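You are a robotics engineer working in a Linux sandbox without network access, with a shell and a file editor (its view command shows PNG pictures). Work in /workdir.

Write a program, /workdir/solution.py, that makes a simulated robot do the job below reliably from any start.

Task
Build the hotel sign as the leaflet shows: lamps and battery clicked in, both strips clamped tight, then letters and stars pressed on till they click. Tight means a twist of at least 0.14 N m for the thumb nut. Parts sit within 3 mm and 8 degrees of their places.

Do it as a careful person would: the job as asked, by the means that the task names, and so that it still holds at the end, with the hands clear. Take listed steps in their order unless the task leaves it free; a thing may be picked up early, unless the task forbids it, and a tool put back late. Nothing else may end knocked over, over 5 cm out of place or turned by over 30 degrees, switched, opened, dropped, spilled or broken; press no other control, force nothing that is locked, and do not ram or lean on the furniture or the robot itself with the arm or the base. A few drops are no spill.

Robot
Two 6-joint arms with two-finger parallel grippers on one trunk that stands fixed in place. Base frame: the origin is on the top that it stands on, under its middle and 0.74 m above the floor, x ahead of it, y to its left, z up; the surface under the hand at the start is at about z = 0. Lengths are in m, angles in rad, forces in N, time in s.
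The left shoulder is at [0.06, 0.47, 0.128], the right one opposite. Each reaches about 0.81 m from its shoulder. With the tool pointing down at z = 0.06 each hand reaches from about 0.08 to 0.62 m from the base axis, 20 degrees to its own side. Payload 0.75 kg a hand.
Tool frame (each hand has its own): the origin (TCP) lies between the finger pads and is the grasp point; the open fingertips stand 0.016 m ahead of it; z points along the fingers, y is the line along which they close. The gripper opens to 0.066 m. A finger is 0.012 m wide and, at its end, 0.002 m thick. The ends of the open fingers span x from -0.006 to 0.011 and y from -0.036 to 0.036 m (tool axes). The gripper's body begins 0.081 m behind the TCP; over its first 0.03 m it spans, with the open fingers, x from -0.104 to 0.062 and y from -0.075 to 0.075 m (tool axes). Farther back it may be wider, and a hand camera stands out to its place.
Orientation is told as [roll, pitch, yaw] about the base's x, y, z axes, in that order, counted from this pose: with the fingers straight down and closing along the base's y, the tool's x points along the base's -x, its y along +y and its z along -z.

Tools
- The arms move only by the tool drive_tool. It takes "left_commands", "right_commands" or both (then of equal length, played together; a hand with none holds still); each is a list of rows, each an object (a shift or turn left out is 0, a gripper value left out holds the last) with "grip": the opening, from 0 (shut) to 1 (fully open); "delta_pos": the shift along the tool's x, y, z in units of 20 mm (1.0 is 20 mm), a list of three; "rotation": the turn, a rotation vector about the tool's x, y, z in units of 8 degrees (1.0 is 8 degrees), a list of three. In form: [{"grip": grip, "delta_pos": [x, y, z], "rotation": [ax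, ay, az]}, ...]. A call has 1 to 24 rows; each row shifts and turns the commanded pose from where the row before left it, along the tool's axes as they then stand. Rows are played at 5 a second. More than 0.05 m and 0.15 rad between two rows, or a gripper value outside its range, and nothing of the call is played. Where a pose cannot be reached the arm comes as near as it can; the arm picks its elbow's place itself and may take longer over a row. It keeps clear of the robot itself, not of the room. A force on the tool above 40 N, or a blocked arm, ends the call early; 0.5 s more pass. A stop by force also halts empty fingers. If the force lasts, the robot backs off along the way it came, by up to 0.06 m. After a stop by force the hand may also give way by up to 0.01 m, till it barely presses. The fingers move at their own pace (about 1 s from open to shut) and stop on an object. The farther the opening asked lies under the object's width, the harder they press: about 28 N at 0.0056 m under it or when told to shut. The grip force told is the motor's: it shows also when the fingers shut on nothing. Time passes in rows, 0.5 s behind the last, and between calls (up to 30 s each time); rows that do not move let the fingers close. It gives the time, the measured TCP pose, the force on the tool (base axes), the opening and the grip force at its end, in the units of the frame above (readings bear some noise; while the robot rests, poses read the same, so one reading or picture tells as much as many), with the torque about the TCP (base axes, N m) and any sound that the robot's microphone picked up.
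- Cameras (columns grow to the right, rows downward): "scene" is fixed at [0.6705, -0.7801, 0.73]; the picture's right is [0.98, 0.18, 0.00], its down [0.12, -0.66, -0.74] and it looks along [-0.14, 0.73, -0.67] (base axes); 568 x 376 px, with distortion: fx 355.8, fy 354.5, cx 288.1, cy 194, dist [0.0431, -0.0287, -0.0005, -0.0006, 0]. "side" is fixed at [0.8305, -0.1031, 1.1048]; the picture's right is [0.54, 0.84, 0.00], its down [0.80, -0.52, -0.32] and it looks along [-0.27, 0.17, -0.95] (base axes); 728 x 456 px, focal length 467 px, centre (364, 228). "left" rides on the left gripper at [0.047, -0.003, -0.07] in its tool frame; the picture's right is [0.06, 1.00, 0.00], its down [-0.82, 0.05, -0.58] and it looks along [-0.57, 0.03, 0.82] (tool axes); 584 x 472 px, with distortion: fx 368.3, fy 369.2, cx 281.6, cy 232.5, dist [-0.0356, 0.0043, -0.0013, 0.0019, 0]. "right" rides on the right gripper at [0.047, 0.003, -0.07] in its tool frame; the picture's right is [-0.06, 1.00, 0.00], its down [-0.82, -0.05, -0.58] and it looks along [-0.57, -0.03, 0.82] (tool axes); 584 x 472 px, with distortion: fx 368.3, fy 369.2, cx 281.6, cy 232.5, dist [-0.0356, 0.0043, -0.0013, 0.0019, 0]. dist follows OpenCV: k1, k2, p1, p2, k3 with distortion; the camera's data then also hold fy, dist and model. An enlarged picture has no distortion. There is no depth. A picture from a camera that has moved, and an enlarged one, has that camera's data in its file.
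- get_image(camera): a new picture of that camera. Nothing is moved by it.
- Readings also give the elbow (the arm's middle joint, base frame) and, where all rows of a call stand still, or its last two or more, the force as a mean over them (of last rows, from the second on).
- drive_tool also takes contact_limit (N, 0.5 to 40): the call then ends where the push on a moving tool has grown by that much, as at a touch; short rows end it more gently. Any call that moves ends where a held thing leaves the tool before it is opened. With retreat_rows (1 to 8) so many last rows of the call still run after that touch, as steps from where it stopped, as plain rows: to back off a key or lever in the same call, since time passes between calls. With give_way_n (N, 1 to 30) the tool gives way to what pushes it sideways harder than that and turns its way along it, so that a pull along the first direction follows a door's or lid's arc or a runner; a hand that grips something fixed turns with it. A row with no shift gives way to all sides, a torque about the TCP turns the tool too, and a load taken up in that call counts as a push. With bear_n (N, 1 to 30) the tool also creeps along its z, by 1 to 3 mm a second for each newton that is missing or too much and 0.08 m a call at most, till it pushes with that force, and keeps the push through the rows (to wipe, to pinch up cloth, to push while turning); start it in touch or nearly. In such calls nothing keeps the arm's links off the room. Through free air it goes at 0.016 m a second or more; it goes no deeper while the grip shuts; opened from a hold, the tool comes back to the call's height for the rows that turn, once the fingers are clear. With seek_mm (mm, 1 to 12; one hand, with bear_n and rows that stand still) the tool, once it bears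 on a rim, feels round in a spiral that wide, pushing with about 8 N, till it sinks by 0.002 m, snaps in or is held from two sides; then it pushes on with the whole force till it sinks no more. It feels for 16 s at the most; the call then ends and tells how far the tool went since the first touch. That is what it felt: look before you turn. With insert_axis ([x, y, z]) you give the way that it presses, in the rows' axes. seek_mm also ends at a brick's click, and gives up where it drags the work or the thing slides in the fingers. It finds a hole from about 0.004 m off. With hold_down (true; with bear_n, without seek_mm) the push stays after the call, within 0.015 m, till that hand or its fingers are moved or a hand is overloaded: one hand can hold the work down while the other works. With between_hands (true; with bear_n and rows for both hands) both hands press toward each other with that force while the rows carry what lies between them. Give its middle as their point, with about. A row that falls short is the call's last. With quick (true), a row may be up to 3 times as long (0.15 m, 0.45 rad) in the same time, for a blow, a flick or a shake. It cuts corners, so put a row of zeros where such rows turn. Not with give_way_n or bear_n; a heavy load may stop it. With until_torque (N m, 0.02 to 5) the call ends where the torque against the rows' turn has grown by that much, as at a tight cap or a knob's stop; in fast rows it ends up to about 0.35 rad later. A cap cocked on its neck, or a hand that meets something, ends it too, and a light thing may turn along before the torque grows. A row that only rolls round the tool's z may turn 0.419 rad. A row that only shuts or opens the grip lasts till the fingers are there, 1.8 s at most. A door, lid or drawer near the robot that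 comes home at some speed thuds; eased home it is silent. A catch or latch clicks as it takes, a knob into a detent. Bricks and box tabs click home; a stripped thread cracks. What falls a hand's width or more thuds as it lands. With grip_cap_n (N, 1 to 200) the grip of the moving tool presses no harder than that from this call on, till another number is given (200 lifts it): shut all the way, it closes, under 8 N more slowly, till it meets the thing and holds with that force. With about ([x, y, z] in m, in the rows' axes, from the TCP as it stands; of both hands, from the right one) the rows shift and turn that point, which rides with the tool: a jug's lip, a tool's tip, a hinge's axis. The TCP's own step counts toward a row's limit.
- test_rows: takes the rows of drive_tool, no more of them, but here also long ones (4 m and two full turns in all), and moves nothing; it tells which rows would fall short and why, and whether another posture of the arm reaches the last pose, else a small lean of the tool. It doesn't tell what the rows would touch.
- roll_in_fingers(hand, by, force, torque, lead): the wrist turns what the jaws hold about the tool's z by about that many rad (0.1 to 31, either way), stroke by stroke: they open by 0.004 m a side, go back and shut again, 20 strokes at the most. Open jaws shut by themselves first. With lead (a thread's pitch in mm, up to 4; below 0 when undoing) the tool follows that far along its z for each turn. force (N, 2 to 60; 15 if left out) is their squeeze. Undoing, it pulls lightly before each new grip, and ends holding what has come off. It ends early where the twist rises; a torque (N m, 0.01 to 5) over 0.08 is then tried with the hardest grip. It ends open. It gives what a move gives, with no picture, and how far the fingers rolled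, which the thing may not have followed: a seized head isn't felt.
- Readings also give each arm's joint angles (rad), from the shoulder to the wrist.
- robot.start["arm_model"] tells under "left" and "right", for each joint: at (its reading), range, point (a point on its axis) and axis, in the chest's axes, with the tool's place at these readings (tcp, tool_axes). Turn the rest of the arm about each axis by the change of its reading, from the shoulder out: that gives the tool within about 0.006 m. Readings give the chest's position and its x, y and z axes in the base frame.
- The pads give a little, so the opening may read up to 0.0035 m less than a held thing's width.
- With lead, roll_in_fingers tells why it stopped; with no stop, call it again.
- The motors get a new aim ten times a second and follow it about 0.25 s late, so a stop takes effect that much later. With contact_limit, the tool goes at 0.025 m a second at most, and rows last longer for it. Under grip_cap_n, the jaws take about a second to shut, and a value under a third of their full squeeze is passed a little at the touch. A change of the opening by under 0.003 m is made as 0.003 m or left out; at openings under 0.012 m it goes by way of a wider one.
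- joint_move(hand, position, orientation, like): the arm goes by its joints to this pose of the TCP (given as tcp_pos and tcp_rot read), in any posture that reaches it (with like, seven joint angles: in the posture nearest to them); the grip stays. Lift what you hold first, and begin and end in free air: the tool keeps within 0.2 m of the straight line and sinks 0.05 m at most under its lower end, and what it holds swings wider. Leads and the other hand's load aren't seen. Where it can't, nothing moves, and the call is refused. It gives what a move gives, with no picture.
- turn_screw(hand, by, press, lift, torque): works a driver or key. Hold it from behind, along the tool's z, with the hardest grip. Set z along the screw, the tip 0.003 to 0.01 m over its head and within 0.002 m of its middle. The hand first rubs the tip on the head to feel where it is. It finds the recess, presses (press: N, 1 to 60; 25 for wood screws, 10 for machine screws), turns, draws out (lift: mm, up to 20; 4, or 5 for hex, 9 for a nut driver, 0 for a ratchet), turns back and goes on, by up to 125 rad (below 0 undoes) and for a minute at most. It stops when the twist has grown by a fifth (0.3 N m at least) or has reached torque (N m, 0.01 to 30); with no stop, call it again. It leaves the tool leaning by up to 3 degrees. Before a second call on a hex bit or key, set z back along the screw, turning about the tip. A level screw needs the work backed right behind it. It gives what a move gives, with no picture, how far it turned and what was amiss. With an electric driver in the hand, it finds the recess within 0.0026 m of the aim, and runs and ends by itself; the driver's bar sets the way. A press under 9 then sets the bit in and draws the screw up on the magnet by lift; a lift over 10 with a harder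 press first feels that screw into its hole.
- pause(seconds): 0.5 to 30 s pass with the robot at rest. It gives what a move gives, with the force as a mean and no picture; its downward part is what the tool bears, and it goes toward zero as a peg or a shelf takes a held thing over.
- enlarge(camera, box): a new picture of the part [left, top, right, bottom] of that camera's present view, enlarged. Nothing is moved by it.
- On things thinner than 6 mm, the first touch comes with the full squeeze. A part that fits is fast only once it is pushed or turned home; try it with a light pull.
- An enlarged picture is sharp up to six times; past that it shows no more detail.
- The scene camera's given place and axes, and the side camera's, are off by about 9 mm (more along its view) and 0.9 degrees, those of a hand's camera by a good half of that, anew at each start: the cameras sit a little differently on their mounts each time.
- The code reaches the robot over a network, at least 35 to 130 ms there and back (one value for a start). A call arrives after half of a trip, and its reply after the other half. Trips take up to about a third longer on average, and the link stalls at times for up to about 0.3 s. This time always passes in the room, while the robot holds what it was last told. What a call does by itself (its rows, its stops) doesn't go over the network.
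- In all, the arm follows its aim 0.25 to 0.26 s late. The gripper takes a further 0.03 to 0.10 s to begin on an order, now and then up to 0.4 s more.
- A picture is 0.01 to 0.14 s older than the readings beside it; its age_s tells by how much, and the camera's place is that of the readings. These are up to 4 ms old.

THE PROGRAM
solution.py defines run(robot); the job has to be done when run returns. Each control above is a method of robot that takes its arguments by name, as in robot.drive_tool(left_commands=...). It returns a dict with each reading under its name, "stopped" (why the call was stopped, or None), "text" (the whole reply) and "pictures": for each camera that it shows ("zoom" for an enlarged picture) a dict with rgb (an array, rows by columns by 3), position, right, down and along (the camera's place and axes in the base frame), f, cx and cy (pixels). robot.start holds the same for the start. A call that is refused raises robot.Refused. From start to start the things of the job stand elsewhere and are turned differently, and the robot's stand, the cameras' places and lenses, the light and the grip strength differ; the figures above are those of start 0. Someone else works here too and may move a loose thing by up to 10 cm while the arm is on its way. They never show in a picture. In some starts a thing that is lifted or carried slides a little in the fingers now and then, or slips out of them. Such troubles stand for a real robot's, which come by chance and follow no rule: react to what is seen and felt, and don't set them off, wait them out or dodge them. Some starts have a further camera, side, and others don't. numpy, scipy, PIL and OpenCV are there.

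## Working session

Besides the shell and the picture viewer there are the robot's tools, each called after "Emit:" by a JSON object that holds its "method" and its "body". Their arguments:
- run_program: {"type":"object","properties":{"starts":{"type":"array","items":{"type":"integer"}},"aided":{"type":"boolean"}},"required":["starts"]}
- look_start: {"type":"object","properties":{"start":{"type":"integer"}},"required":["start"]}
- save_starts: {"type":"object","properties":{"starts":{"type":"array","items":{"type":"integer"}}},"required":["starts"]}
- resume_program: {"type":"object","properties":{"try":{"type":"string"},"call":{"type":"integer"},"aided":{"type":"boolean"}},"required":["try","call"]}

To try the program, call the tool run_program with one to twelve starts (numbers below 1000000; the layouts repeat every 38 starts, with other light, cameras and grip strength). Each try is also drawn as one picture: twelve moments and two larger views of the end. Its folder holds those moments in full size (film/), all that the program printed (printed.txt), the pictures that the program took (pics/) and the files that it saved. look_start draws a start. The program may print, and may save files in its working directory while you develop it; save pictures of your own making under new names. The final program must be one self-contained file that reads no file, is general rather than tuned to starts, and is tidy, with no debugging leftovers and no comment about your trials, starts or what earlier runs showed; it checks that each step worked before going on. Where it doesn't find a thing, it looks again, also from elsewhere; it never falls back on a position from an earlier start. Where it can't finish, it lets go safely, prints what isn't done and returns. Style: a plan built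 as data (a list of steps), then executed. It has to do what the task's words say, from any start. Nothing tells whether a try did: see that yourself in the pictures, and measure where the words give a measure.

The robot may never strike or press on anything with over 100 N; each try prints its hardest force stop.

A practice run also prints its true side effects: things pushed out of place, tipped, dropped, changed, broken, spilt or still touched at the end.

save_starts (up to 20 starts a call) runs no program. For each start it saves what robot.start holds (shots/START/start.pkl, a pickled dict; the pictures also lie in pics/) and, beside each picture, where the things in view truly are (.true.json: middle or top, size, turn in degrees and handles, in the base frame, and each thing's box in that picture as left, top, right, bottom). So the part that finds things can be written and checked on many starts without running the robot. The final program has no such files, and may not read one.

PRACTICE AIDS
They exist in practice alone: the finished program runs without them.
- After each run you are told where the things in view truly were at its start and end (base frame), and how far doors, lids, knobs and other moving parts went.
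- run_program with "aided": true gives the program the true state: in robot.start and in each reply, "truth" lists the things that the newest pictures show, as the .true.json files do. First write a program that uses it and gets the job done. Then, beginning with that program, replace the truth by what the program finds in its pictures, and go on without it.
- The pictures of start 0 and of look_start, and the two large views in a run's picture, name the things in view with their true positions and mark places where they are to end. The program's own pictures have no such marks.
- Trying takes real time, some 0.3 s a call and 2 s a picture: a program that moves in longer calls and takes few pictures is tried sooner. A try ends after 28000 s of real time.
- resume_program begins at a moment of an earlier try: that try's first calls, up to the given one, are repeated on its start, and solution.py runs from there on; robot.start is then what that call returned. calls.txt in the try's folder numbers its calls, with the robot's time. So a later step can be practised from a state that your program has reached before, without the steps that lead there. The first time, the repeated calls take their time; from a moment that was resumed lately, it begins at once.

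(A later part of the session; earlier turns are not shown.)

```bash
cd /workdir && cat src/f_world.py src/g_scout.py
```

```text
# ---------------------------------------------------------------- what stands where

AREA = (0.10, 0.80, -0.72, 0.68)
COUNT = {"case": 1, "leaflet": 1, "board": 2, "star strip": 1, "letter strip": 1, "bar": 2,
         "battery": 1, "nut": 2, "lamp": 4, **dict.fromkeys("HOTEL", 1), "star": 3}
SYMMETRY = {"board": 2, "bar": 2, "battery": 2, "lamp": 2, "H": 2, "O": 2, "star": 5, "nut": 6}
LOOKALIKES = {"case": ((0, math.pi),), "star strip": ((0, math.pi), (0.06, 0), (-0.06, 0))}
FURNITURE = ("case", "leaflet", "board")
MARGINS = (1, 2, 4, 7, 11, 14)
LEVEL = spread((3, 3, 1.5), (0.7, 0.7, 4))
TILTED = spread((2, 2, 3), (12, 12, 4))
TOPPLED = 50 * DEG


def leaning(x, y, yaw):
    """The frame of the leaflet with the middle of its lower edge at x, y."""
    return flat(x, y, 3 * MM, yaw) @ frame(rz(TURN / 4) @ rx(60 * DEG))


def level(T, z=None):
    return flat(*T[:2, 3], T[2, 3] if z is None else z, yaw_of(T))


class Thing:
    def __init__(self, kind, pose):
        self.kind, self.pose, self.origin, self.shape, self.misses = kind, pose, pose, HANDLED[kind], 0

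    @property
    def middle(self):
        return apply(self.pose, UP * self.shape.top / 2)

    def hull(self, view):
        return cv2.convexHull(view.pixels(self.shape.point, self.pose).astype(np.float32))


class Relief:
    """The height of everything on the table, on a grid of 1 mm, widened by each of the margins."""

    STEP = 0.25 * MM

    def __init__(self, things):
        self.corner = np.array(AREA[::2])
        size = np.round((np.array(AREA[1::2]) - self.corner) / MM).astype(int)
        height = np.zeros(size[::-1], np.float32)
        for thing in things:
            T, shape = thing.pose, thing.shape
            if tilt_of(T) < 5 * DEG:
                M = np.c_[T[:2, :2] * shape.CELL, T[:2, :2] @ shape.corner + T[:2, 3] - self.corner] / MM
                layer = cv2.warpAffine(shape.height, M, tuple(size), flags=cv2.INTER_NEAREST, borderValue=-1)
                np.maximum(height, layer + np.float32(T[2, 3]), out=height)
            elif thing.kind != "leaflet":
                P = apply(T, shape.point)
                hull = cv2.convexHull(np.round((P[:, :2] - self.corner) / MM).astype(np.int32))
                np.maximum(height, cv2.fillConvexPoly(np.zeros_like(height), hull, P[:, 2].max()), out=height)
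        height = cv2.convertScaleAbs(height, alpha=1 / self.STEP)
        self.maps = np.array([height] + [cv2.dilate(height, disc(r)) for r in MARGINS])
        self.leaflets = [inv(t.pose) for t in things if t.kind == "leaflet"]

    def height(self, P, margin=-1):
        j, i = np.moveaxis(np.round((P[..., :2] - self.corner) / MM).astype(int), -1, 0)
        return self.STEP * self.maps[margin + 1, i.clip(0, self.maps.shape[1] - 1), j.clip(0, self.maps.shape[2] - 1)]

    def from_leaflet(self, P):
        gap = np.full(P.shape[:-1], np.inf)
        for T in self.leaflets:
            local = apply(T, P)
            gap = np.minimum(gap, np.linalg.norm(local - local.clip((-0.21, 0, -0.01), (0.21, 0.297, 0)), axis=-1))
        return gap

    def gaps(self, hand, T, opening):
        """How far the gripper stays above the table's things, with three margins, and how far
        gripper and arm stay from the leaflet."""
        points, finger, margin = GRIPPER
        P = apply(T, points) + finger * (T[:, :3, 1] * np.reshape(opening, (-1, 1)) / 2)[:, None]
        bottom = P[..., 2] - np.take(MARGINS, margin) * 0.4 * MM
        over = [(bottom - self.height(P, np.minimum(margin + k, 5))).min(-1) for k in range(3)]
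        middles, radii = hand.spheres(hand.ik(T))
        beside = np.minimum(self.from_leaflet(P).min(-1) - 5 * MM, (self.from_leaflet(middles) - radii).min(-1))
        return over, beside

    def cost(self, hand, T, opening, wary=6 * MM):
        """How awkward each of these poses of the tool is; infinite where it can't be taken."""
        shape = T.shape[:-2]
        T, opening = T.reshape(-1, 4, 4), np.broadcast_to(opening, shape).ravel()
        cost = hand.strain(T)
        reached = np.flatnonzero(np.isfinite(cost))
        for part in (reached[i:i + 300] for i in range(0, len(reached), 300)):
            over, beside = self.gaps(hand, T[part], opening[part])
            extra = 0.5 * (over[1] < -MM) + 0.3 * (over[2] < -MM) + 40 * np.maximum(wary + 0.015 - beside, 0)
            cost[part] += np.where((over[0] < -MM) | (beside < wary), np.inf, extra)
        return cost.reshape(shape)


class World:
    def __init__(self):
        self.things, self.built, self.reliefs = [], [], {}

    def of(self, kind):
        return [t for t in self.things if t.kind == kind]

    def build(self, built):
        """Note which parts are on the case, each with its seat."""
        self.built, shape = built, case_shape()
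        for kind, seat in built:
            shape.add(SHAPES[kind], seat)
        self.of("case")[0].shape = shape.done()

    def mark_tray(self):
        """The board that the strips lie on has rails."""
        for board in self.of("board"):
            for strip in self.of("star strip"):
                x, y, _ = apply(inv(board.pose), strip.pose[:3, 3])
                if abs(x) < 0.15 and abs(y) < 0.125 and board.shape is not TRAY:
                    board.shape, board.pose = TRAY, board.pose @ flat(0, 0, 0, math.pi * (y > 0))

    def relief(self, *without):
        things = [t for t in self.things if t not in without]
        key = tuple((t.shape, t.pose.round(3).tobytes()) for t in things)
        relief = self.reliefs.pop(key, None) or Relief(things)
        self.reliefs = dict(list(self.reliefs.items())[-3:] + [(key, relief)])
        return relief

    def ground(self):
        return self.relief(*(t for t in self.things if t.kind not in FURNITURE))

    def floor(self, kind, T):
        """The height at which a thing of this kind comes to lie at T."""
        if kind in FURNITURE:
            return 0.0
        P = apply(T, SHAPES[kind].point)
        return float(np.percentile(self.ground().height(P if kind in RAILED else (P + 3 * T[:3, 3]) / 4), 97))

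    def settle(self, view, kind, T, cov):
        """Fit a loose thing that is near T as one that lies level, or else tilted or on its side."""
        shape = SHAPES[kind]
        if kind == "leaflet":
            return view.track(shape, T, cov + spread(2, 1))
        pivot, eye = flat(0, 0, -shape.top), view.camera[:3, 3]
        ray = apply(T, UP * shape.top / 2) + UP * shape.top / 2 - eye
        rest = level(T)
        for _ in range(2):
            z = self.floor(kind, rest)
            rest = flat(*(eye + ray * (z + shape.top - eye[2]) / ray[2])[:2], z, yaw_of(T))
        fit = view.track(shape, rest, cov + carry(LEVEL, pivot), 2)
        tilted = 5 * DEG < tilt_of(T) < TOPPLED
        if kind in FURNITURE + RAILED[:2] or not 0.25 * (not tilted) <= fit.support < 0.9:
            return fit
        others = []
        if tilted or fit.support < 0.7 or self.uneven(kind, fit.pose):
            others += [view.track(shape, S, cov + carry(TILTED, pivot), 3) for S in [fit.pose] + [T] * tilted]
        if kind in ("lamp", "battery"):
            for k in (-1, 1):
                roll = frame(rx(k * TURN / 4), (0, k * shape.top / 2, shape.high[1]))
                others.append(view.track(shape, level(fit.pose, z) @ roll, carry(cov + LEVEL + spread(2, 0), roll), 3))
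        others = [f for f in others if f.evidence > 1.15 * fit.evidence and tilt_of(f.pose) > 5 * DEG and f.pose[2, 3] > -5 * MM]
        return max(others, key=lambda f: f.support + 0.04 * f.pose[:3, 2] @ T[:3, 2], default=fit)

    def uneven(self, kind, T):
        """Whether there is an edge or another thing here that a thing could be propped on."""
        size = norm(SHAPES[kind].high)
        others = (t for t in self.things if t.kind not in FURNITURE)
        beside = any(0.012 < norm(t.pose[:2, 3] - T[:2, 3]) < size + min(norm(t.shape.high), 0.03) for t in others)
        return beside or np.ptp(self.ground().height(apply(T, SHAPES[kind].point * 1.4))) > 2 * MM

    def guesses(self, view, kind, shape=None):
        """Places in a picture where a thing of this kind may be, each with a score."""
        shape, fold = shape or SHAPES[kind], SYMMETRY.get(kind, 1)
        if kind == "leaflet":
            plans = (Plan(view, leaning(x, 0, a * DEG), (-0.6, 0.6, -0.15, 0.4), 4 * MM)
                     for x, a in zip(*every((0.26, 0.29, 0.32, 0.35, 0.38), (-14, 0, 14))))
            found = [g for plan in plans for g in plan.search(shape, 0, np.arange(-9, 10, 3) * DEG, 1, 100)]
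            return [(s, leaning(*(T[:3, 3] - T[:3, 1] * (T[2, 3] - 3 * MM) / T[2, 1])[:2], yaw_of(T) - TURN / 4))
                    for s, T in sorted(found, key=lambda g: -g[0])[:3]]
        radius = norm(shape.high - shape.low) / 2
        cell = 1.5 * MM if radius < 0.1 else 4 * MM
        z, height = {"case": (14 * MM, 14 * MM), "board": (6 * MM, 6 * MM)}.get(kind, (19 * MM, shape.top))
        if (z, cell) not in view.plans:
            view.plans[z, cell] = Plan(view, flat(0, 0, z), AREA, cell)
        count = math.ceil(TURN / fold * radius / (2.5 * cell))
        return view.plans[z, cell].search(shape, height, np.arange(count) * TURN / fold / count, 8,
                                          50 if radius < 0.1 else 110)

    def find(self, views, wanted, doubt=spread(0, 0), anywhere=False):
        """Look in these pictures for so many more things of each kind, and note them."""
        guesses = []
        for view in views:
            guesses += [(score, kind, view, T) for kind in wanted if wanted[kind] > 0 for score, T in self.guesses(view, kind)
                        if score > 0.3 and not self.taken(view, kind, T, anywhere)]
            view.plans.clear()
        fits, tried = [], dict.fromkeys(wanted, 0)
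        for score, kind, view, T in sorted(guesses, key=lambda g: -g[0]):
            if tried[kind] < 4 + 3 * wanted[kind]:
                tried[kind] += 1
                fit = self.settle(view, kind, T, doubt)
                for x, yaw in LOOKALIKES.get(kind, ()):
                    other = self.settle(view, kind, fit.pose @ flat(x, 0, 0, yaw), doubt)
                    fit = other if other.support > fit.support and other.evidence > 0.7 * fit.evidence else fit
                whole = fit.share > 0.3 if kind in FURNITURE else fit.share > 0.6 and fit.pose[2, 3] > -8 * MM
                if fit.support > 0.6 and whole:
                    fits.append((fit.support * min(fit.share, 1) ** 0.35 * fit.evidence ** 0.15, kind, view, fit))
        wanted, found = dict(wanted), []
        for _, kind, view, fit in sorted(fits, key=lambda f: -f[0]):
            if wanted[kind] > 0 and not self.taken(view, kind, fit.pose, anywhere):
                wanted[kind] -= 1
                found.append(Thing(kind, fit.pose))
                self.things.append(found[-1])
                found[-1].fit = fit
        return found

    def check(self, view):
        """Correct the loose things that a picture shows, and forget those that it should show but doesn't."""
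        for thing in [t for t in self.things if t.kind not in ("case", "leaflet")]:
            if view.usable(view.pixels(thing.shape.point, thing.pose)).mean() > (0.4 if thing.kind == "board" else 0.8):
                fit = self.settle(view, thing.kind, thing.pose, spread(2, 2))
                if fit.support > 0.55:
                    thing.pose = fit.pose
                else:
                    self.things.remove(thing)

    def taken(self, view, kind, T, anywhere):
        """Whether something known already shows where this thing would be."""
        uv = tuple(view.pixels(UP * SHAPES[kind].top, T))
        if kind in ("case", "leaflet"):
            return False
        if kind == "board":
            return any(norm(t.pose[:3, 3] - T[:3, 3]) < 0.25 for t in self.things if t.kind in ("board", "case"))
        others = [t for t in self.things if t.kind != "board" and not (anywhere and t.kind == "case")]
        others += [Thing(kind, case.pose @ seat) for case in self.of("case") for like, seat in self.built if like == kind]
        return any(cv2.pointPolygonTest(t.hull(view), uv, True) > -4 for t in others)


# ---------------------------------------------------------------- getting about and looking round

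class Trouble(Exception):
    """Something did not go as it should; the step may be tried again."""


class OutOfReach(Trouble):
    """The case has to stand elsewhere for this step."""


CLEAR = 0.075
LOOKOUTS = ((0.52, 0.30, 0.42), (0.60, 0.18, 0.30), (0.60, 0.40, 0.30), (0.40, 0.38, 0.30), (0.40, 0.14, 0.30))


class Scout:
    """Moves the hands through free air and keeps the picture of the world up to date."""

    def __init__(self, robot):
        self.robot, self.world = robot, World()
        self.hands = self.left, self.right = Hand(robot, "left"), Hand(robot, "right")
        self.calibration = Calibration(self.hands)
        self.expected = dict(COUNT)

    @property
    def case(self):
        return self.world.of("case")[0]

    def missing(self, *kinds):
        return {kind: self.expected[kind] - len(self.world.of(kind)) for kind in kinds or self.expected}

    # moving

    def headroom(self, hand, path):
        """The least room that a hand and its load have along a path of joint angles."""
        relief = self.world.relief(hand.load)
        q = np.vstack([np.linspace(a, b, 4 + int(14 * np.abs(b - a).max())) for a, b in zip(path, path[1:])])
        T = hand.fk(q + hand.error)
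        over, beside = relief.gaps(hand, T, hand.width)
        room = np.minimum(over[2] - 0.012, beside - 0.006)
        if hand.load:
            P = apply(T @ hand.hold, hand.load.shape.point[::7])
            room = np.minimum(room, np.minimum(P[..., 2] - relief.height(P, 5), relief.from_leaflet(P)).min(-1) - 0.012)
        return room.min() - min(room[0], room[-1], 0)

    def travel(self, hand, T):
        """Take a hand to T by its joints, raising the arm on the way as far as is needed."""
        for other in self.hands:
            if other is not hand:
                self.park(other)
        self.swing(hand, T)

    def swing(self, hand, T):
        self.rise(hand)
        start, goal, paths = hand.q, hand.joints_for(T), []
        for lift in (0, 0.08, 0.16, 0.3, 0.5):
            up = np.array([0, -lift, 0, 0, 0, 0])
            paths += [[start, goal]] if not lift else [[start, goal + up, goal], [start, start + up, goal],
                                                        [start, start + up, goal + up, goal]]
        for q in max(paths, key=lambda path: min(self.headroom(hand, path), -1e-4))[1:]:
            hand.jump(np.clip(q, LOW, HIGH) + hand.lag.mean(0))
        hand.parked = False
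        if hand.reply["stopped"] and norm(hand.q - goal) > 0.1:
            raise Trouble("the arm was stopped on its way")

    def rise(self, hand, height=CLEAR):
        start, way = hand.pose, height - hand.tip[2]
        if way > 0.008:
            hand.glide(above(start, min(way, 0.03)), above(start, way))

    def park(self, hand):
        if not hand.parked:
            self.swing(hand, tool_at((0.37, 0.45 * hand.side, 0.22), hand.side * -0.3))
            hand.parked = True

    # looking

    def viewpoint(self, hand, point, distance, slant=0.0, heading=None):
        """A pose from which the hand's camera has this point in its view."""
        yaw, lean, far = every(np.arange(24) * 15 * DEG, np.arange(-15, 41, 5) * DEG, (1, 1.2, 1.5))
        T = tool_at((0, 0, 0), yaw, lean)
        camera = T @ hand.mount
        ray = camera[:, :3, :3] @ unit(np.array([0, -0.1, 1]))
        T = shifted(T, np.asarray(point) - (distance * far)[:, None] * ray - camera[:, :3, 3])
        cost = 3 * np.abs(np.arccos(-ray[:, 2]) - slant) + 4 * (far - 1) + 0.2 * np.abs(hand.ik(T) - hand.q).max(1)
        cost += 0.4 * self.world.relief().cost(hand, T, OPEN, 0.025)
        cost += np.where(apply(T, TIP[None])[:, 0, 2] < CLEAR, np.inf, 0)
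        if heading is not None:
            cost += 2 * np.abs(wrap(yaw - heading))
        return T[cost.argmin()] if np.isfinite(cost.min()) else None

    def peek(self, hand, point, distance, slant=0.0, heading=None):
        """Go and take a picture of a point; a list with that picture, or an empty one."""
        T = self.viewpoint(hand, point, distance, slant, heading)
        if T is None:
            return []
        self.travel(hand, T)
        hand.spread()
        return [hand.look()]

    def see_case(self, hand, view, doubt=spread((3, 3, 0.5), (0.3, 0.3, 1)), touched=True, anew=True):
        """Find the case in a picture, anew if it has been moved, and learn from it."""
        case = self.case
        unsure = self.calibration.unsure(hand, case.pose)
        fit = view.track(case.shape, case.pose, doubt + unsure)
        if anew and fit.support < 0.62:
            starts = [case.pose] + [T for _, T in self.world.guesses(view, case.kind, case.shape)[:3]]
            starts += [T @ flat(0, 0, 0, math.pi) for T in starts[1:]]
            wide = spread((8, 8, 1), (0.3, 0.3, 3)) + unsure
            other = max((view.track(case.shape, level(T, 0), wide) for T in starts), key=lambda f: f.support * f.share ** 0.3)
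            fit = other if other.support > max(fit.support + 0.08, 0.6) else fit
        if fit.support < 0.5:
            return None
        seen = self.calibration.learn(hand, view, fit, touched)
        case.pose = level(seen, 0)
        return seen

    def calibrate(self, hand):
        heading = math.atan2(*(self.case.pose[:3, 3] - hand.shoulder)[1::-1])
        seen = 0
        for distance, slant, turn in ((0.25, 30, 0.9), (0.22, 45, 0), (0.25, 30, -0.9), (0.3, 15, 1.6), (0.3, 15, -1.6)):
            if seen < 3:
                for view in self.peek(hand, self.case.pose[:3, 3], distance, slant * DEG, heading + turn * hand.side):
                    seen += self.see_case(hand, view, touched=False) is not None
        if seen < 2:
            raise Trouble(f"the {hand.name} hand's camera can't make out the case")

    def find_case(self):
        for hand in (self.right, self.left):
            for y in (-0.04, -0.16, 0.08):
                for view in self.peek(hand, (0.52, y, 0), 0.36, 20 * DEG):
                    if self.world.find([view], {"case": 1}, spread((5, 5, 8), (4, 4, 0))):
                        return self.see_case(hand, view, spread(8, 3))
        raise Trouble("the case is nowhere to be seen")

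    def find_leaflet(self, hand):
        """The arms pass close over the leaflet's corners, so its place has to be known well."""
        world = self.world
        rough = world.of("leaflet")
        middle = np.mean([apply(t.pose, (0, 0.06, 0)) for t in rough], 0)
        for shift in (0, 0.12, -0.12):
            views = self.peek(hand, middle + (0, shift, 0), 0.36, 15 * DEG)
            if world.find(views, {"leaflet": 1}, spread((10, 4, 4), 1.5)):
                world.things = [t for t in world.things if t not in rough]
                return

    def find_all(self, views, anywhere=False):
        world = self.world
        world.find(views, self.missing("board"), spread((3, 3, 1), 1))
        world.find(views, self.missing(*RAILED[:2]), spread((3, 3, 8), 0), anywhere)
        world.mark_tray()
        world.find(views, {kind: n for kind, n in self.missing().items() if kind not in FURNITURE}, anywhere=anywhere)

    def nearer(self, point):
        return min(self.hands, key=lambda hand: norm(point - hand.shoulder))

    def hunt(self, kind, near, tries):
        """Look for a missing thing from ever more places, beginning with those near a point."""
        places = [np.r_[near[:2], 0]] + list(stack(*every((0.3, 0.42, 0.54, 0.66), np.arange(-0.54, 0.55, 0.12)), 0))
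        for k, place in enumerate(sorted(places, key=lambda p: norm(p - places[0]))[:tries]):
            if self.missing(kind)[kind] > 0:
                self.find_all(self.peek(self.nearer(place), place, 0.25, 15 * DEG * (k % 2)), anywhere=tries > 12)

    def home(self, kind):
        """The middle of the board on which a kind is handed out."""
        tray = kind in RAILED + ("battery", "nut")
        boards = [t.pose[:3, 3] for t in self.world.of("board") if (t.shape is TRAY) == tray]
        return boards[0] if boards else self.case.pose[:3, 3]

    def survey(self):
        world = self.world
        if not world.find([View(self.robot.start["pictures"]["scene"])], {"leaflet": 1}, spread((12, 8, 8), 2)):
            world.things += [Thing("leaflet", leaning(x, y, 0)) for x in (0.29, 0.35) for y in (-0.17, 0.17)]
        self.find_case()
        for hand in (self.right, self.left):
            self.calibrate(hand)
            if hand is self.right:
                self.find_leaflet(hand)
            self.find_all([view for x, y, distance in LOOKOUTS
                           for view in self.peek(hand, (x, y * hand.side, 0), distance)])
        for kind in self.expected:
            if kind not in FURNITURE:
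                self.hunt(kind, self.home(kind), 10)
```

```bash
cd /workdir && cat src/d_models.py; ls runs | tail -5; cat tmp/ent.py tmp/ed.py
```

```text
# ---------------------------------------------------------------- the kit (mm; z = 0 is a thing's underside)

FLOOR, BED, RIM, STRIP, BAR = 6.2, 6.9, 22, 5, 8
ROW, END = 35, 131
LAMP_PLACES = ((-76, -ROW), (0, -ROW), (76, -ROW), (-30, ROW))
BATTERY_PLACE = (62, ROW)
LETTER_X = dict(zip("HOTEL", (-92, -46, 0, 46, 92)))
STAR_X = (-60, 0, 60)
OUTLINES = {
    "H": [(-17, -20), (-7, -20), (-7, -4.5), (7, -4.5), (7, -20), (17, -20),
          (17, 20), (7, 20), (7, 4.5), (-7, 4.5), (-7, 20), (-17, 20)],
    "O": box(-17, 17, -20, 20, 6),
    "T": [(-5, -20), (5, -20), (5, 10), (17, 10), (17, 20), (-17, 20), (-17, 10), (-5, 10)],
    "E": [(-17, -20), (17, -20), (17, -11), (-7, -11), (-7, -4.5), (12, -4.5),
          (12, 4.5), (-7, 4.5), (-7, 11), (17, 11), (17, 20), (-17, 20)],
    "L": [(-17, -20), (17, -20), (17, -10), (-7, -10), (-7, 20), (-17, 20)],
}
O_HOLE = box(-7, 7, -11, 11)[::-1]
LETTERING = (
    [(-25.7, -5), (-18, -5), (-18, -3), (-23.1, -3), (-23.1, 5), (-25.7, 5)],
    [(-17.2, -5), (-9, -5), (-9, -3), (-14.7, -3), (-14.7, -0.8), (-9.5, -0.8), (-9.5, 1), (-14.7, 1),
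     (-14.7, 3), (-9.1, 3), (-9.1, 5), (-17.2, 5)],
    [(-8, -5), (-3, -5), (-0.3, -3.7), (1, -1.2), (1, 1.2), (-0.3, 3.7), (-3, 5), (-8, 5)],
    [(-5.5, 3), (-3.2, 2.9), (-1.7, 1.2), (-1.7, -1.2), (-3.2, -2.9), (-5.5, -3)],
    [(9, -5.2), (11.5, -4.3), (12.6, -1.8), (11.6, 0.9), (8, 1.8), (12, 2.8), (9.3, 5.1), (6.4, 3.8),
     (5.2, 0), (6.3, -4)],
    [(20, -5), (22.7, -5), (26.1, 5), (23.6, 5), (21.4, -2.6), (19.1, 5), (16.6, 5)],
)


def case_shape():
    s = Shape(3).prism(box(-142, 142, -61, 61), 6, RIM, DARK, crease=0.2, foot=0.5, weight=0.4)
    for side in (-1, 1):
        channel = box(-121, 121, ROW * side - 22, ROW * side + 22)
        s.prism(channel[::-1], FLOOR, RIM, DARK, crease=0.3, foot=0).mark(channel, FLOOR, LIGHT)
        for y in (ROW * side - 6, ROW * side + 6):
            s.mark(box(-118, 118, y - 1.5, y + 1.5), FLOOR, ORANGE)
    for (x, y), half in [(p, 12) for p in LAMP_PLACES] + [(BATTERY_PLACE, 19)]:
        for k in (-half, half):
            s.prism(ring(x + k, y, 2.5, 10), FLOOR, FLOOR + 6, DARK, crease=0, step=1)
    for outline in LETTERING:
        s.mark(outline, RIM, LIGHT, step=1)
    for x in (-END, END):
        s.prism(ring(x, 0, 2.9, 10), RIM, 46.5, LIGHT, step=1.5)
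        for y in (-ROW, ROW):
            s.prism(ring(x, y, 2.5, 10), RIM, 35, ANY, weight=0.5, step=1.5)
    return s


def letter_shape(letter):
    s = Shape(1.2).prism(OUTLINES[letter], 0, 14, RED)
    return s.prism(O_HOLE, 0, 14, RED) if letter == "O" else s


def lamp_shape():
    s = Shape(1.2).prism(box(-21, 21, -9, 9, 3), 0, 12, WHITE)
    for x in (-13, 0, 13):
        s.mark(ring(x, 0, 4, 16), 12.3, YELLOW)
    return s


def battery_shape():
    s = Shape(1.2).prism(box(-28, 28, -14, 14, 3), 0, 15, (-0.55, 0, 0.85))
    for row in s.rows:
        row[12:15] *= abs(row[0]) > 8.2 * MM
    for k in (-1, 1):
        s.edge((8.2 * k, -14, 15), (8.2 * k, 14, 15), UP, (-k, 0, 0), BLUE, printed=True)
    return s


def bar_shape(colour, hole):
    s = Shape(1.5).prism(box(-10, 10, -58, 58), 0, BAR, colour)
    for y in (-ROW, 0, ROW):
        s.mark(ring(0, y, 3.5, 16), BAR, hole)
    return s


def strip_shape(colour, hole):
    s = Shape(2).prism(box(-141, 141, -25, 25), 0, STRIP, colour)
    for x in (-END, END):
        s.mark(ring(x, 0, 3.4, 16), STRIP, hole)
    return s


def letter_strip_shape():
    s = strip_shape(WHITE, DARK).mark(O_HOLE + (LETTER_X["O"], 0), STRIP, PINK, step=1.5)
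    for letter, x in LETTER_X.items():
        outline = box(-17, 17, -20, 20) if letter == "O" else np.array(OUTLINES[letter])
        s.mark(outline + (x, 0), STRIP, PINK, step=1.5)
    return s


def star_strip_shape():
    s = strip_shape(BLUE, ANY)
    for x in STAR_X:
        s.mark(ring(x, 0, 19.8, 10, 9.8), STRIP, (0.8, 0.5, -0.3), step=1.2)
    return s


def board_shape(rails=()):
    s = Shape(5).prism(box(-150, 150, -125, 125), 0, 6, (0.8, 0.1, -0.9), crease=0, foot=0.3)
    for x, y in rails:
        s.solid(box(x - 5, x + 5, -120, y), 16)
    return s


def leaflet_shape():
    """The card in its own plane: its rim and its two large pictures of the sign."""
    s, middle, scale = Shape(3).solid(box(0, 1, 0, 1), 0), np.array([101.4, 46.4]), 0.568
    s.mark(box(-210, 210, 0, 297), 0, LIGHT, step=6).mark(box(33, 168.7, 40.4, 78.8), 0, DARK)
    s.mark([(-161, 62), (-47, 41.7), (-35.5, 62.5), (-153, 82.2)], 0, DARK)
    s.edge((-174.4, 38.4, 0), (-44.5, 13.4, 0), UP, (-0.19, -0.98, 0), DARK, printed=True)
    for letter, x in LETTER_X.items():
        s.mark(middle + scale * (np.array(OUTLINES[letter]) + (x, -ROW)), 0, (0, -0.7, -0.7), weight=0.3)
    for x in STAR_X:
        s.mark(middle + scale * ring(x, ROW, 20, 10, 10), 0, ORANGE, weight=0.3)
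    return s


def finger_shape(opening):
    """The edges of the two fingers in the tool's frame; the opening is in mm."""
    s = Shape(1).solid(box(0, 1, 0, 1), -1000)
    for k in (-1, 1):
        front, back, heel, ridge = ((x, k * (opening / 2 + y), z) for x, y, z in FINGER)
        s.edge(front, back, -UP, (0, -k, 0), DARK, printed=True, step=0.7)
        s.edge(back, heel, -UP, (0, -k, 0), DARK, printed=True)
        s.edge(front, ridge, -UP, (1, 0, 0), DARK, printed=True)
    return s.done()


RAILED = ("letter strip", "star strip", "bar")
TRAY = board_shape(((-110, 120), (-25, 120), (100, 20))).done()
FINGER = ((9.2, 0, 15.5), (-1.1, 0, 15.5), (-15, 3.65, -25), (15.1, 14.1, -15))
TIP = np.array([4.0, 0, 15.5]) * MM
SHAPES = {
    "case": case_shape().done(),
    "leaflet": leaflet_shape().done(),
    "board": board_shape().done(),
    "lamp": lamp_shape().done(),
    "battery": battery_shape().done(),
    "letter strip": letter_strip_shape().done(),
    "star strip": star_strip_shape().done(),
    "bar": bar_shape(WHITE, DARK).done(),
    "nut": Shape(1).prism(ring(0, 0, 10.9, 24), 0, 14, DARK).mark(ring(0, 0, 3.5, 16), 14, ANY).done(),
    "star": Shape(1.2).prism(ring(0, 0, 19, 10, 9.5), 0, 12, ANY, crease=1).done(),
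    **{letter: letter_shape(letter).done() for letter in OUTLINES},
}

# A bar is bright while it lies, but mirrors dark things when it is handled.
HANDLED = {**SHAPES, "bar": bar_shape(ANY, ANY).done()}
021_start3
021_start5
022_start5
023_start27
023_start5
import re,glob,sys
for run in sys.argv[1:]:
    L=open(run+'/log.txt').read().split('\n'); kind=''
    for i,l in enumerate(L):
        if l.startswith('STEP'): kind=l.split(' call')[0].split()[-1]
        if ' bear ' in l and 'sight' in L[i-1]:
            j=i; F=[];z=[]; snap=False
            while ' bear ' in L[j]:
                F.append(re.search(r'F \[(.*?)\]',L[j])[1].split()[2]); z.append(re.search(r'tip \[(.*?)\]',L[j])[1].split()[2]); snap|='snap' in L[j]; j+=1
            z0=re.search(r'tip \[(.*?)\]',L[i-2])
            print(run[5:],kind,'SNAP' if snap else 'fail',re.search(r'rel (\[.*?\])',L[i-1])[1],'F',','.join(F),'dz',[round(float(a)-float(z0[1].split()[2]),1) for a in z] if z0 else '',(re.search(r'rel (\[.*?\])',L[j]) or [0,''])[1])
def sub(f,old,new,n=1):
    f='/workdir/src/'+f if '/' not in f else f
    s=open(f).read(); assert s.count(old)>=1,(f,old); open(f,'w').write(s.replace(old,new) if n==0 else s.replace(old,new,n))
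def between(f,a,b,new):
    f='/workdir/src/'+f if '/' not in f else f
    s=open(f).read(); i=s.index(a); j=s.index(b,i) if b else len(s); open(f,'w').write(s[:i]+new+s[j:])
```

```bash
cd /workdir && sed -n 320,392p runs/023_start5/log.txt | cut -c1-260
```

```text
  sight 0.90 rel [ 2.3 -0.9 22.8 -0.5 -0.7 -0.2] K [-0.7 -0.1 21.1] case 0.73 [466.6  10.4  -0.1 -85.5   0.1] v094
     r glide #304 t 335.8 tip [505.6 -47.9  23.9] dq [  0   8  31  14 -44 -31] lag [ 2 -3 -8  3  3  4] F [1.  0.1 2.5] Mz 0.03 w 27.0 29.8  
  sight 0.93 rel [ 0.9 -1.2  9.5 -0.2 -0.2  0.2] K [-0.7 -0.1 21.2] case 0.66 [467.   10.4   0.  -85.6   0.1] v095
     r inch #306 t 337.1 tip [506.4 -47.2  24.6] dq [ 0  0 -2  1 -3  7] lag [  0 -24  -6   4  -5  -2] F [-7.6 -6.6 -2.1] Mz -0.04 w 27.0 30.5  
  sight 0.91 rel [ 0.1  0.4 11.2 -0.1 -0.4 -0.1] K [-0.7 -0.1 20.9] case 0.67 [466.5  10.2  -0.1 -85.6   0. ] v096
     r inch #308 t 338.4 tip [506.6 -47.4  17.4] dq [  0   0  27   6 -33 -16] lag [  0 -24   0   5  -4  -6] F [8.9 4.5 6.9] Mz 0.16 w 27.0 29.6  
  sight 0.94 rel [-0.2  0.5  4.5  0.2 -0.2 -0.1] K [-0.7 -0.1 20.9] case 0.68 [466.8   9.9  -0.2 -85.7   0.1] v097
     r bear #310 t 340.6 tip [506.9 -47.6  16.7] dq [  5  -3   7 -18 -11  -3] lag [ -5  14   0 -25  16   3] F [ 7.1  7.8 13.3] Mz 0.09 w 27.0 29.7  
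     r bear #311 t 342.2 tip [506.3 -46.6  14.9] dq [  9   0   1 -23  -7   7] lag [ -6  26   8 -25   3  -5] F [-0.6  1.8 17.8] Mz 0.08 w 27.0 29.8  
     r bear #312 t 343.8 tip [505.9 -46.5  13.3] dq [  9   0  -1 -29  -3  14] lag [  2  45  16 -31   2 -12] F [-6.6 -5.3 24.4] Mz -0.2 w 27.4 30.5  
     r bear #313 t 345.6 tip [506.  -46.9  13.4] dq [  7  -2  -2 -26   0  12] lag [  8  68  26 -53  13 -13] F [ 6.7  4.3 35.5] Mz 0.04 w 27.0 30.1  
     r bear #314 t 346.5 tip [506.6 -47.8  13.5] dq [ 1 -2  2 -9 -2  3] lag [  0 -24  -4   0   0   0] F [7.4 4.9 2.9] Mz 0.14 w 27.0 30.0 stopped in row 2 (right hand): the force on the tool passed its limit at 43 N (the readings are from after the stop); the 
     r bear #315 t 347.8 tip [506.5 -47.4  14.2] dq [ 0 -1  0  2  0  0] lag [  0 -12  -1 -12   2   0] F [3.  2.1 4.9] Mz 0.23 w 27.0 30.0  
  sight 0.89 rel [ 0.   0.4  0.3  3.8 -1.6  0.7] K [-0.2 -0.  20.7] case 0.69 [467.   10.    0.1 -85.8   0.1] v098
     r inch #317 t 349.2 tip [504.4 -48.   21.7] dq [  4   1 -35 -18  51  25] lag [ -4 -25 -17   4   6  -3] F [-12.9  -9.5  -7. ] Mz -0.2 w 27.4 30.2  
   case 0.35 None err [ 0.1  0.2 -0.4 -0.3  0.9  3.3] v099
!!! TROUBLE in sight the case can't be made out v100
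     r glide #319 t 350.8 tip [500.6 -60.2  36. ] dq [-11  -1 -58 -19 123  35] lag [  -3 -110   -8    5    1   -4] F [  8.9   7.9 -13.8] Mz -0.11 w 27.4 29.9  
  onward 1.7 ([363, -95, 0, -80, 0], 'REST', 'lean', 23, 'elbow 1.54') tip [-1.6 -0.1  6.4] firm [0.]
     r glide #320 t 351.9 tip [499.9 -65.1  60. ] dq [ -5  -4 -77 -11 105  29] lag [ -1 -69 -10   2   1   1] F [ -2.3  -0.7 -10.3] Mz -0.04 w 27.0 29.5  
     r jump #321 t 353.7 tip [ 367.1 -112.5   73.9] dq [  59 -522  878  133 -373 -195] lag [  4 -44   3   5  -4  -4] F [ 7.6  5.7 -1. ] Mz 0.04 w 27.4 30.2  
     r glide #322 t 354.9 tip [361.2 -94.2  15.5] dq [  41  107   51   54 -171  -56] lag [ 1 -2 -2  5 -2 -7] F [0.8 0.1 2.3] Mz 0.09 w 27.4 29.9  
     r glide #323 t 356.0 tip [361.7 -92.5   8.1] dq [  0  15   7  19 -25 -28] lag [-3  4  1 -1 -4  2] F [ 0.3 -0.1  6.6] Mz 0.11 w 27.4 29.2  
     r grip #324 t 357.0 tip [361.  -93.1   4.3] dq [ 0  7  2  2 -3  0] lag [-3 -3 -1 -3 -1  2] F [0.8 0.9 4.4] Mz 0.09 w 43.2 0.2  
     r glide #325 t 358.5 tip [ 363.4 -109.8   75.9] dq [ -34 -143  -41  -61  178   68] lag [ -1 -41 -13  -4   3   8] F [-0.3  0.8 -4.3] Mz -0.07 w 43.2 0.0  
     r jump #326 t 360.9 tip [ 372.1 -448.9  218.6] dq [ -637  -445    14  -429   602 -2098] lag [ -1 -28  -1  -3   4   0] F [7.5 0.7 1.8] Mz -0.03 w 43.2 0.2  
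     l jump #327 t 362.8 tip [412.7  65.7 133.9] dq [-783  855 -953    5  100 -298] lag [ -1  -6 -16  -1   2  -1] F [-10.9  12.   -4.9] Mz -0.05 w 29.2 0.2  
     l grip #328 t 364.1 tip [412.9  65.4 134. ] dq [ 0  2 -4  0  2  0] lag [ -1  -8 -12  -1   0  -1] F [-9.1 11.  -4. ] Mz 0.02 w 65.9 0.1  
   case 0.12 [456.6 -16.4   0.1 -86.9   0.1] err [-0.  -0.1  0.5  0.8  0.6  3. ] v101
     l jump #330 t 367.9 tip [370.9 448.4 221.4] dq [ 781 -855  951   -2  -82  303] lag [  5 -29   5  -1  -5  -2] F [ 8.2 -1.1  3.2] Mz 0.03 w 65.9 0.1  
     r jump #331 t 370.0 tip [366.8 -92.  191.2] dq [ 594  595 -609  513   59 1695] lag [  3   0 -18   4   6   9] F [-7.4 -5.5 -3.1] Mz 0.04 w 43.2 0.1  
     r grip #332 t 371.2 tip [366.4 -91.2 191. ] dq [ 1  4 -5  2  4  7] lag [  2  -4 -13   2   2   2] F [-8.3 -6.8 -3.1] Mz -0.03 w 65.9 0.1  
  shots v102
  route battery [361 -95   0 -80   0] ('right', 'lean', 15, 'open', 43, 'tip', [-1, 0, 8], 'elbow 1.45')
     r jump #334 t 373.0 tip [ 364.  -106.2   74.4] dq [ 102  -94  471 -262 -536  590] lag [  5 -47   6  -6 -10   7] F [ 8.1  6.8 -0.5] Mz 0.03 w 65.9 0.1  
  thing 0.95 [362.  -94.1  -0.6 -80.2   0.2] change [-0.4  0.8 -0.8  0.2 -0.1 -0.1] v103
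     r glide #336 t 374.3 tip [361.5 -94.5  34.8] dq [  28   59   49    3 -133   -2] lag [ 3  0  2  4 -9 -2] F [-0.1  1.2  3. ] Mz 0.06 w 65.9 0.1  
  thing 0.94 [361.9 -94.2  -0.  -80.    0.6] change [ 0.  -0.   0.6  0.   0.4  0.1] v104
     r grip #338 t 375.4 tip [362.  -94.1  32.7] dq [  0   2   5   2 -12   0] lag [ 3 -2 -3  2  3 -2] F [1.6 0.5 3.2] Mz 0.05 w 42.8 0.1  
     r glide #339 t 376.4 tip [360.3 -93.9   5.9] dq [  0  42  32  23 -68 -33] lag [-4 -3  0  3 -5 -5] F [0.6 0.7 2.2] Mz 0.05 w 42.8 0.1  
     r inch #340 t 377.4 tip [362.1 -94.4   7. ] dq [-2  1 -7 -6  7  2] lag [  2 -23 -14  -3   4   6] F [-2.8 -2.9 -3.2] Mz -0.06 w 42.8 0.1  
     r grip #341 t 378.5 tip [361.9 -94.2   7.4] dq [ 2  0 -2 -5  2  1] lag [  0 -23 -12   2   2   5] F [-1.9 -2.4 -0.8] Mz -0.05 w 27.4 30.3  
     r glide #342 t 379.7 tip [ 363.5 -104.2   72.9] dq [ -18 -111  -61  -29  174   35] lag [ -2 -46 -12  -1   5   4] F [ 0.5  0.8 -5.5] Mz -0.05 w 27.4 29.8  
  load 0.91 K [ 2.2  0.3 23.1] v105
  onward 1.1 ([495, -76, 7, -87, 0], 'SEAT', 'lean', 14, 'elbow 0.74') tip [ 0.1 -0.1  7.8] firm [0.]
     r jump #344 t 381.5 tip [493.6 -86.3  95.8] dq [-134  392 -749  -32  363   74] lag [ -4  -1 -24  -1  10   4] F [-12.5  -8.9  -2.9] Mz 0.01 w 27.4 30.2  
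  sight 0.91 rel [ 9.6 -0.5 81.1  0.6 -0.1  0.3] K [ 2.1  0.2 23.1] case 0.87 [455.7 -16.7  -0.1 -87.1   0.2] v106
     r glide #346 t 383.1 tip [493.5 -78.   37.2] dq [  10   65   75   11 -125  -13] lag [ 4 -9  0  1 -4 -2] F [1.2 1.  1.6] Mz 0.07 w 27.4 30.6  
  sight 0.93 rel [ 0.4 -0.7 23.4 -0.4  0.  -0. ] K [ 2.2  0.2 23. ] case 0.71 [456.2 -17.1  -0.1 -87.1   0.1] v107
     r glide #348 t 384.3 tip [494.6 -77.6  25.8] dq [  2  10  21  -6 -34  -8] lag [  2 -10   5   1  -5  -1] F [ 0.  -0.2  2.6] Mz 0.05 w 27.4 30.0  
  sight 0.94 rel [ 1.1  0.2 10.4 -0.3 -0.3  0.2] K [ 2.2  0.2 23. ] case 0.63 [456.2 -16.5   0.1 -87.1   0. ] v108
     r inch #350 t 385.5 tip [494.7 -77.6  25.2] dq [ 0  0  0  0 -1  7] lag [  0 -26   5   9  -5  -1] F [-5.3 -4.3 -1.5] Mz -0.01 w 27.4 30.0  
  sight 0.93 rel [ 0.7  0.1 10.2 -0.5 -0.1 -0.3] K [ 2.2  0.1 23. ] case 0.65 [456.4 -16.8   0.1 -87.1   0.1] v109
     r inch #352 t 386.8 tip [494.2 -77.9  23.8] dq [ 0  2  0  0  1 -4] lag [  0 -28   5   8  -6  -6] F [2.9 2.8 0.8] Mz 0.0 w 27.4 30.3  
  sight 0.93 rel [ 0.7 -0.  10.2 -0.5 -0.3 -0. ] K [ 2.2  0.1 23. ] case 0.65 [456.2 -17.   -0.3 -87.1   0.1] v110
     r inch #354 t 388.0 tip [496.  -75.7  21.9] dq [ -2   0  12  11 -26  -5] lag [  2 -26  15   0 -11  -7] F [4.3 4.3 1.8] Mz -0.01 w 27.4 29.8  
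  sight 0.94 rel [-0.2  0.7  6.9 -0.3  0.6 -0.4] K [ 2.2  0.1 23. ] case 0.66 [457.  -15.9   0.1 -87.    0.1] v111
     r bear #356 t 389.9 tip [494.8 -76.   18.6] dq [  5   2   4 -12  -3   0] lag [ -5   5   3 -13   7   0] F [-0.2  2.4  7.9] Mz 0.06 w 27.4 30.0  
     r bear #357 t 391.7 tip [494.4 -75.7  16.2] dq [  7   5  -4 -18   1   5] lag [  1  27  18 -15   4  -5] F [-3.4 -1.8 16.8] Mz -0.11 w 27.4 30.1  
     r bear #358 t 393.3 tip [494.5 -75.8  12.6] dq [  7   4   2 -21  -7   4] lag [  5  50  20 -19  19  -5] F [ 7.   4.2 23.4] Mz -0.11 w 27.4 30.3  [('heard', 'snap')]
     r bear #359 t 395.4 tip [494.4 -76.2  13. ] dq [ 0 -2  2 -1  0  0] lag [  0 -14  -3  -5   1   0] F [5.1 3.7 7.1] Mz 0.07 w 27.4 29.9  
  sight 0.88 rel [-0.1 -0.1 -1.   0.9  0.4  0.4] K [ 2.6  0.1 22.8] case 0.66 [456.5 -16.    0.  -87.    0.1] v112
     r grip #361 t 396.7 tip [494.7 -76.1  13.3] dq [ 0  0  0  0 -1  0] lag [  0 -14  -3  -5   2   0] F [5.7 4.2 6.5] Mz 0.07 w 31.0 0.0  
     r glide #362 t 398.1 tip [494.5 -81.4  70.1] dq [  -8  -49 -100   -4  155   19] lag [ -3 -57  -3  -4   3   2] F [ 0.1  0.2 -4.4] Mz -0.01 w 32.0 0.0  
  KEPT battery [62.  35.   6.9  0.   0. ] v113
STEP 8 lay on the letter strip call 362 t 398.1 cpu 60 MB 238
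  route letter strip [ 524 -341   17 -180    0] ('right', 'lean', 22, 'open', 65, 'tip', [-1, 0, 2], 'elbow 1.64')
     r jump #363 t 402.6 tip [ 509.4 -340.1   91.4] dq [ -325  -597   952  -332  -585 -4856] lag [ -2 -37   2  -1  -2  -6] F [ 8.9  4.7 -1.2] Mz -0.06 w 32.0 0.1  
     r grip #364 t 404.0 tip [ 509.1 -340.    90.1] dq [ 0  0  5  0 -7 -1] lag [ -2 -37  -3  -1   5  -5] F [ 8.7  3.8 -0.8] Mz -0.03 w 65.9 0.0  
  thing 0.99 [ 530.1 -341.3   18.2 -179.9    0.6] change [-6.   0.   1.1  0.1  0.9 -0.2] v114
     r glide #366 t 405.2 tip [ 529.4 -341.6   50.4] dq [ -16  105    0  -28 -125   17] lag [ -2   4 -19  -4  -3   6] F [-6.1 -1.1  1. ] Mz -0.03 w 65.9 0.0  
  thing 0.98 [ 529.8 -341.8   17.6 -179.9    0.4] change [ 0.3  0.6 -0.6 -0.1 -0.2 -0. ] v115
     r glide #368 t 406.5 tip [ 530.1 -341.4   20.4] dq [  0  56  28 -22 -79  28] lag [-4  2 -3  2 -2  0] F [1.4 1.  3.5] Mz -0.02 w 65.9 0.0  
```

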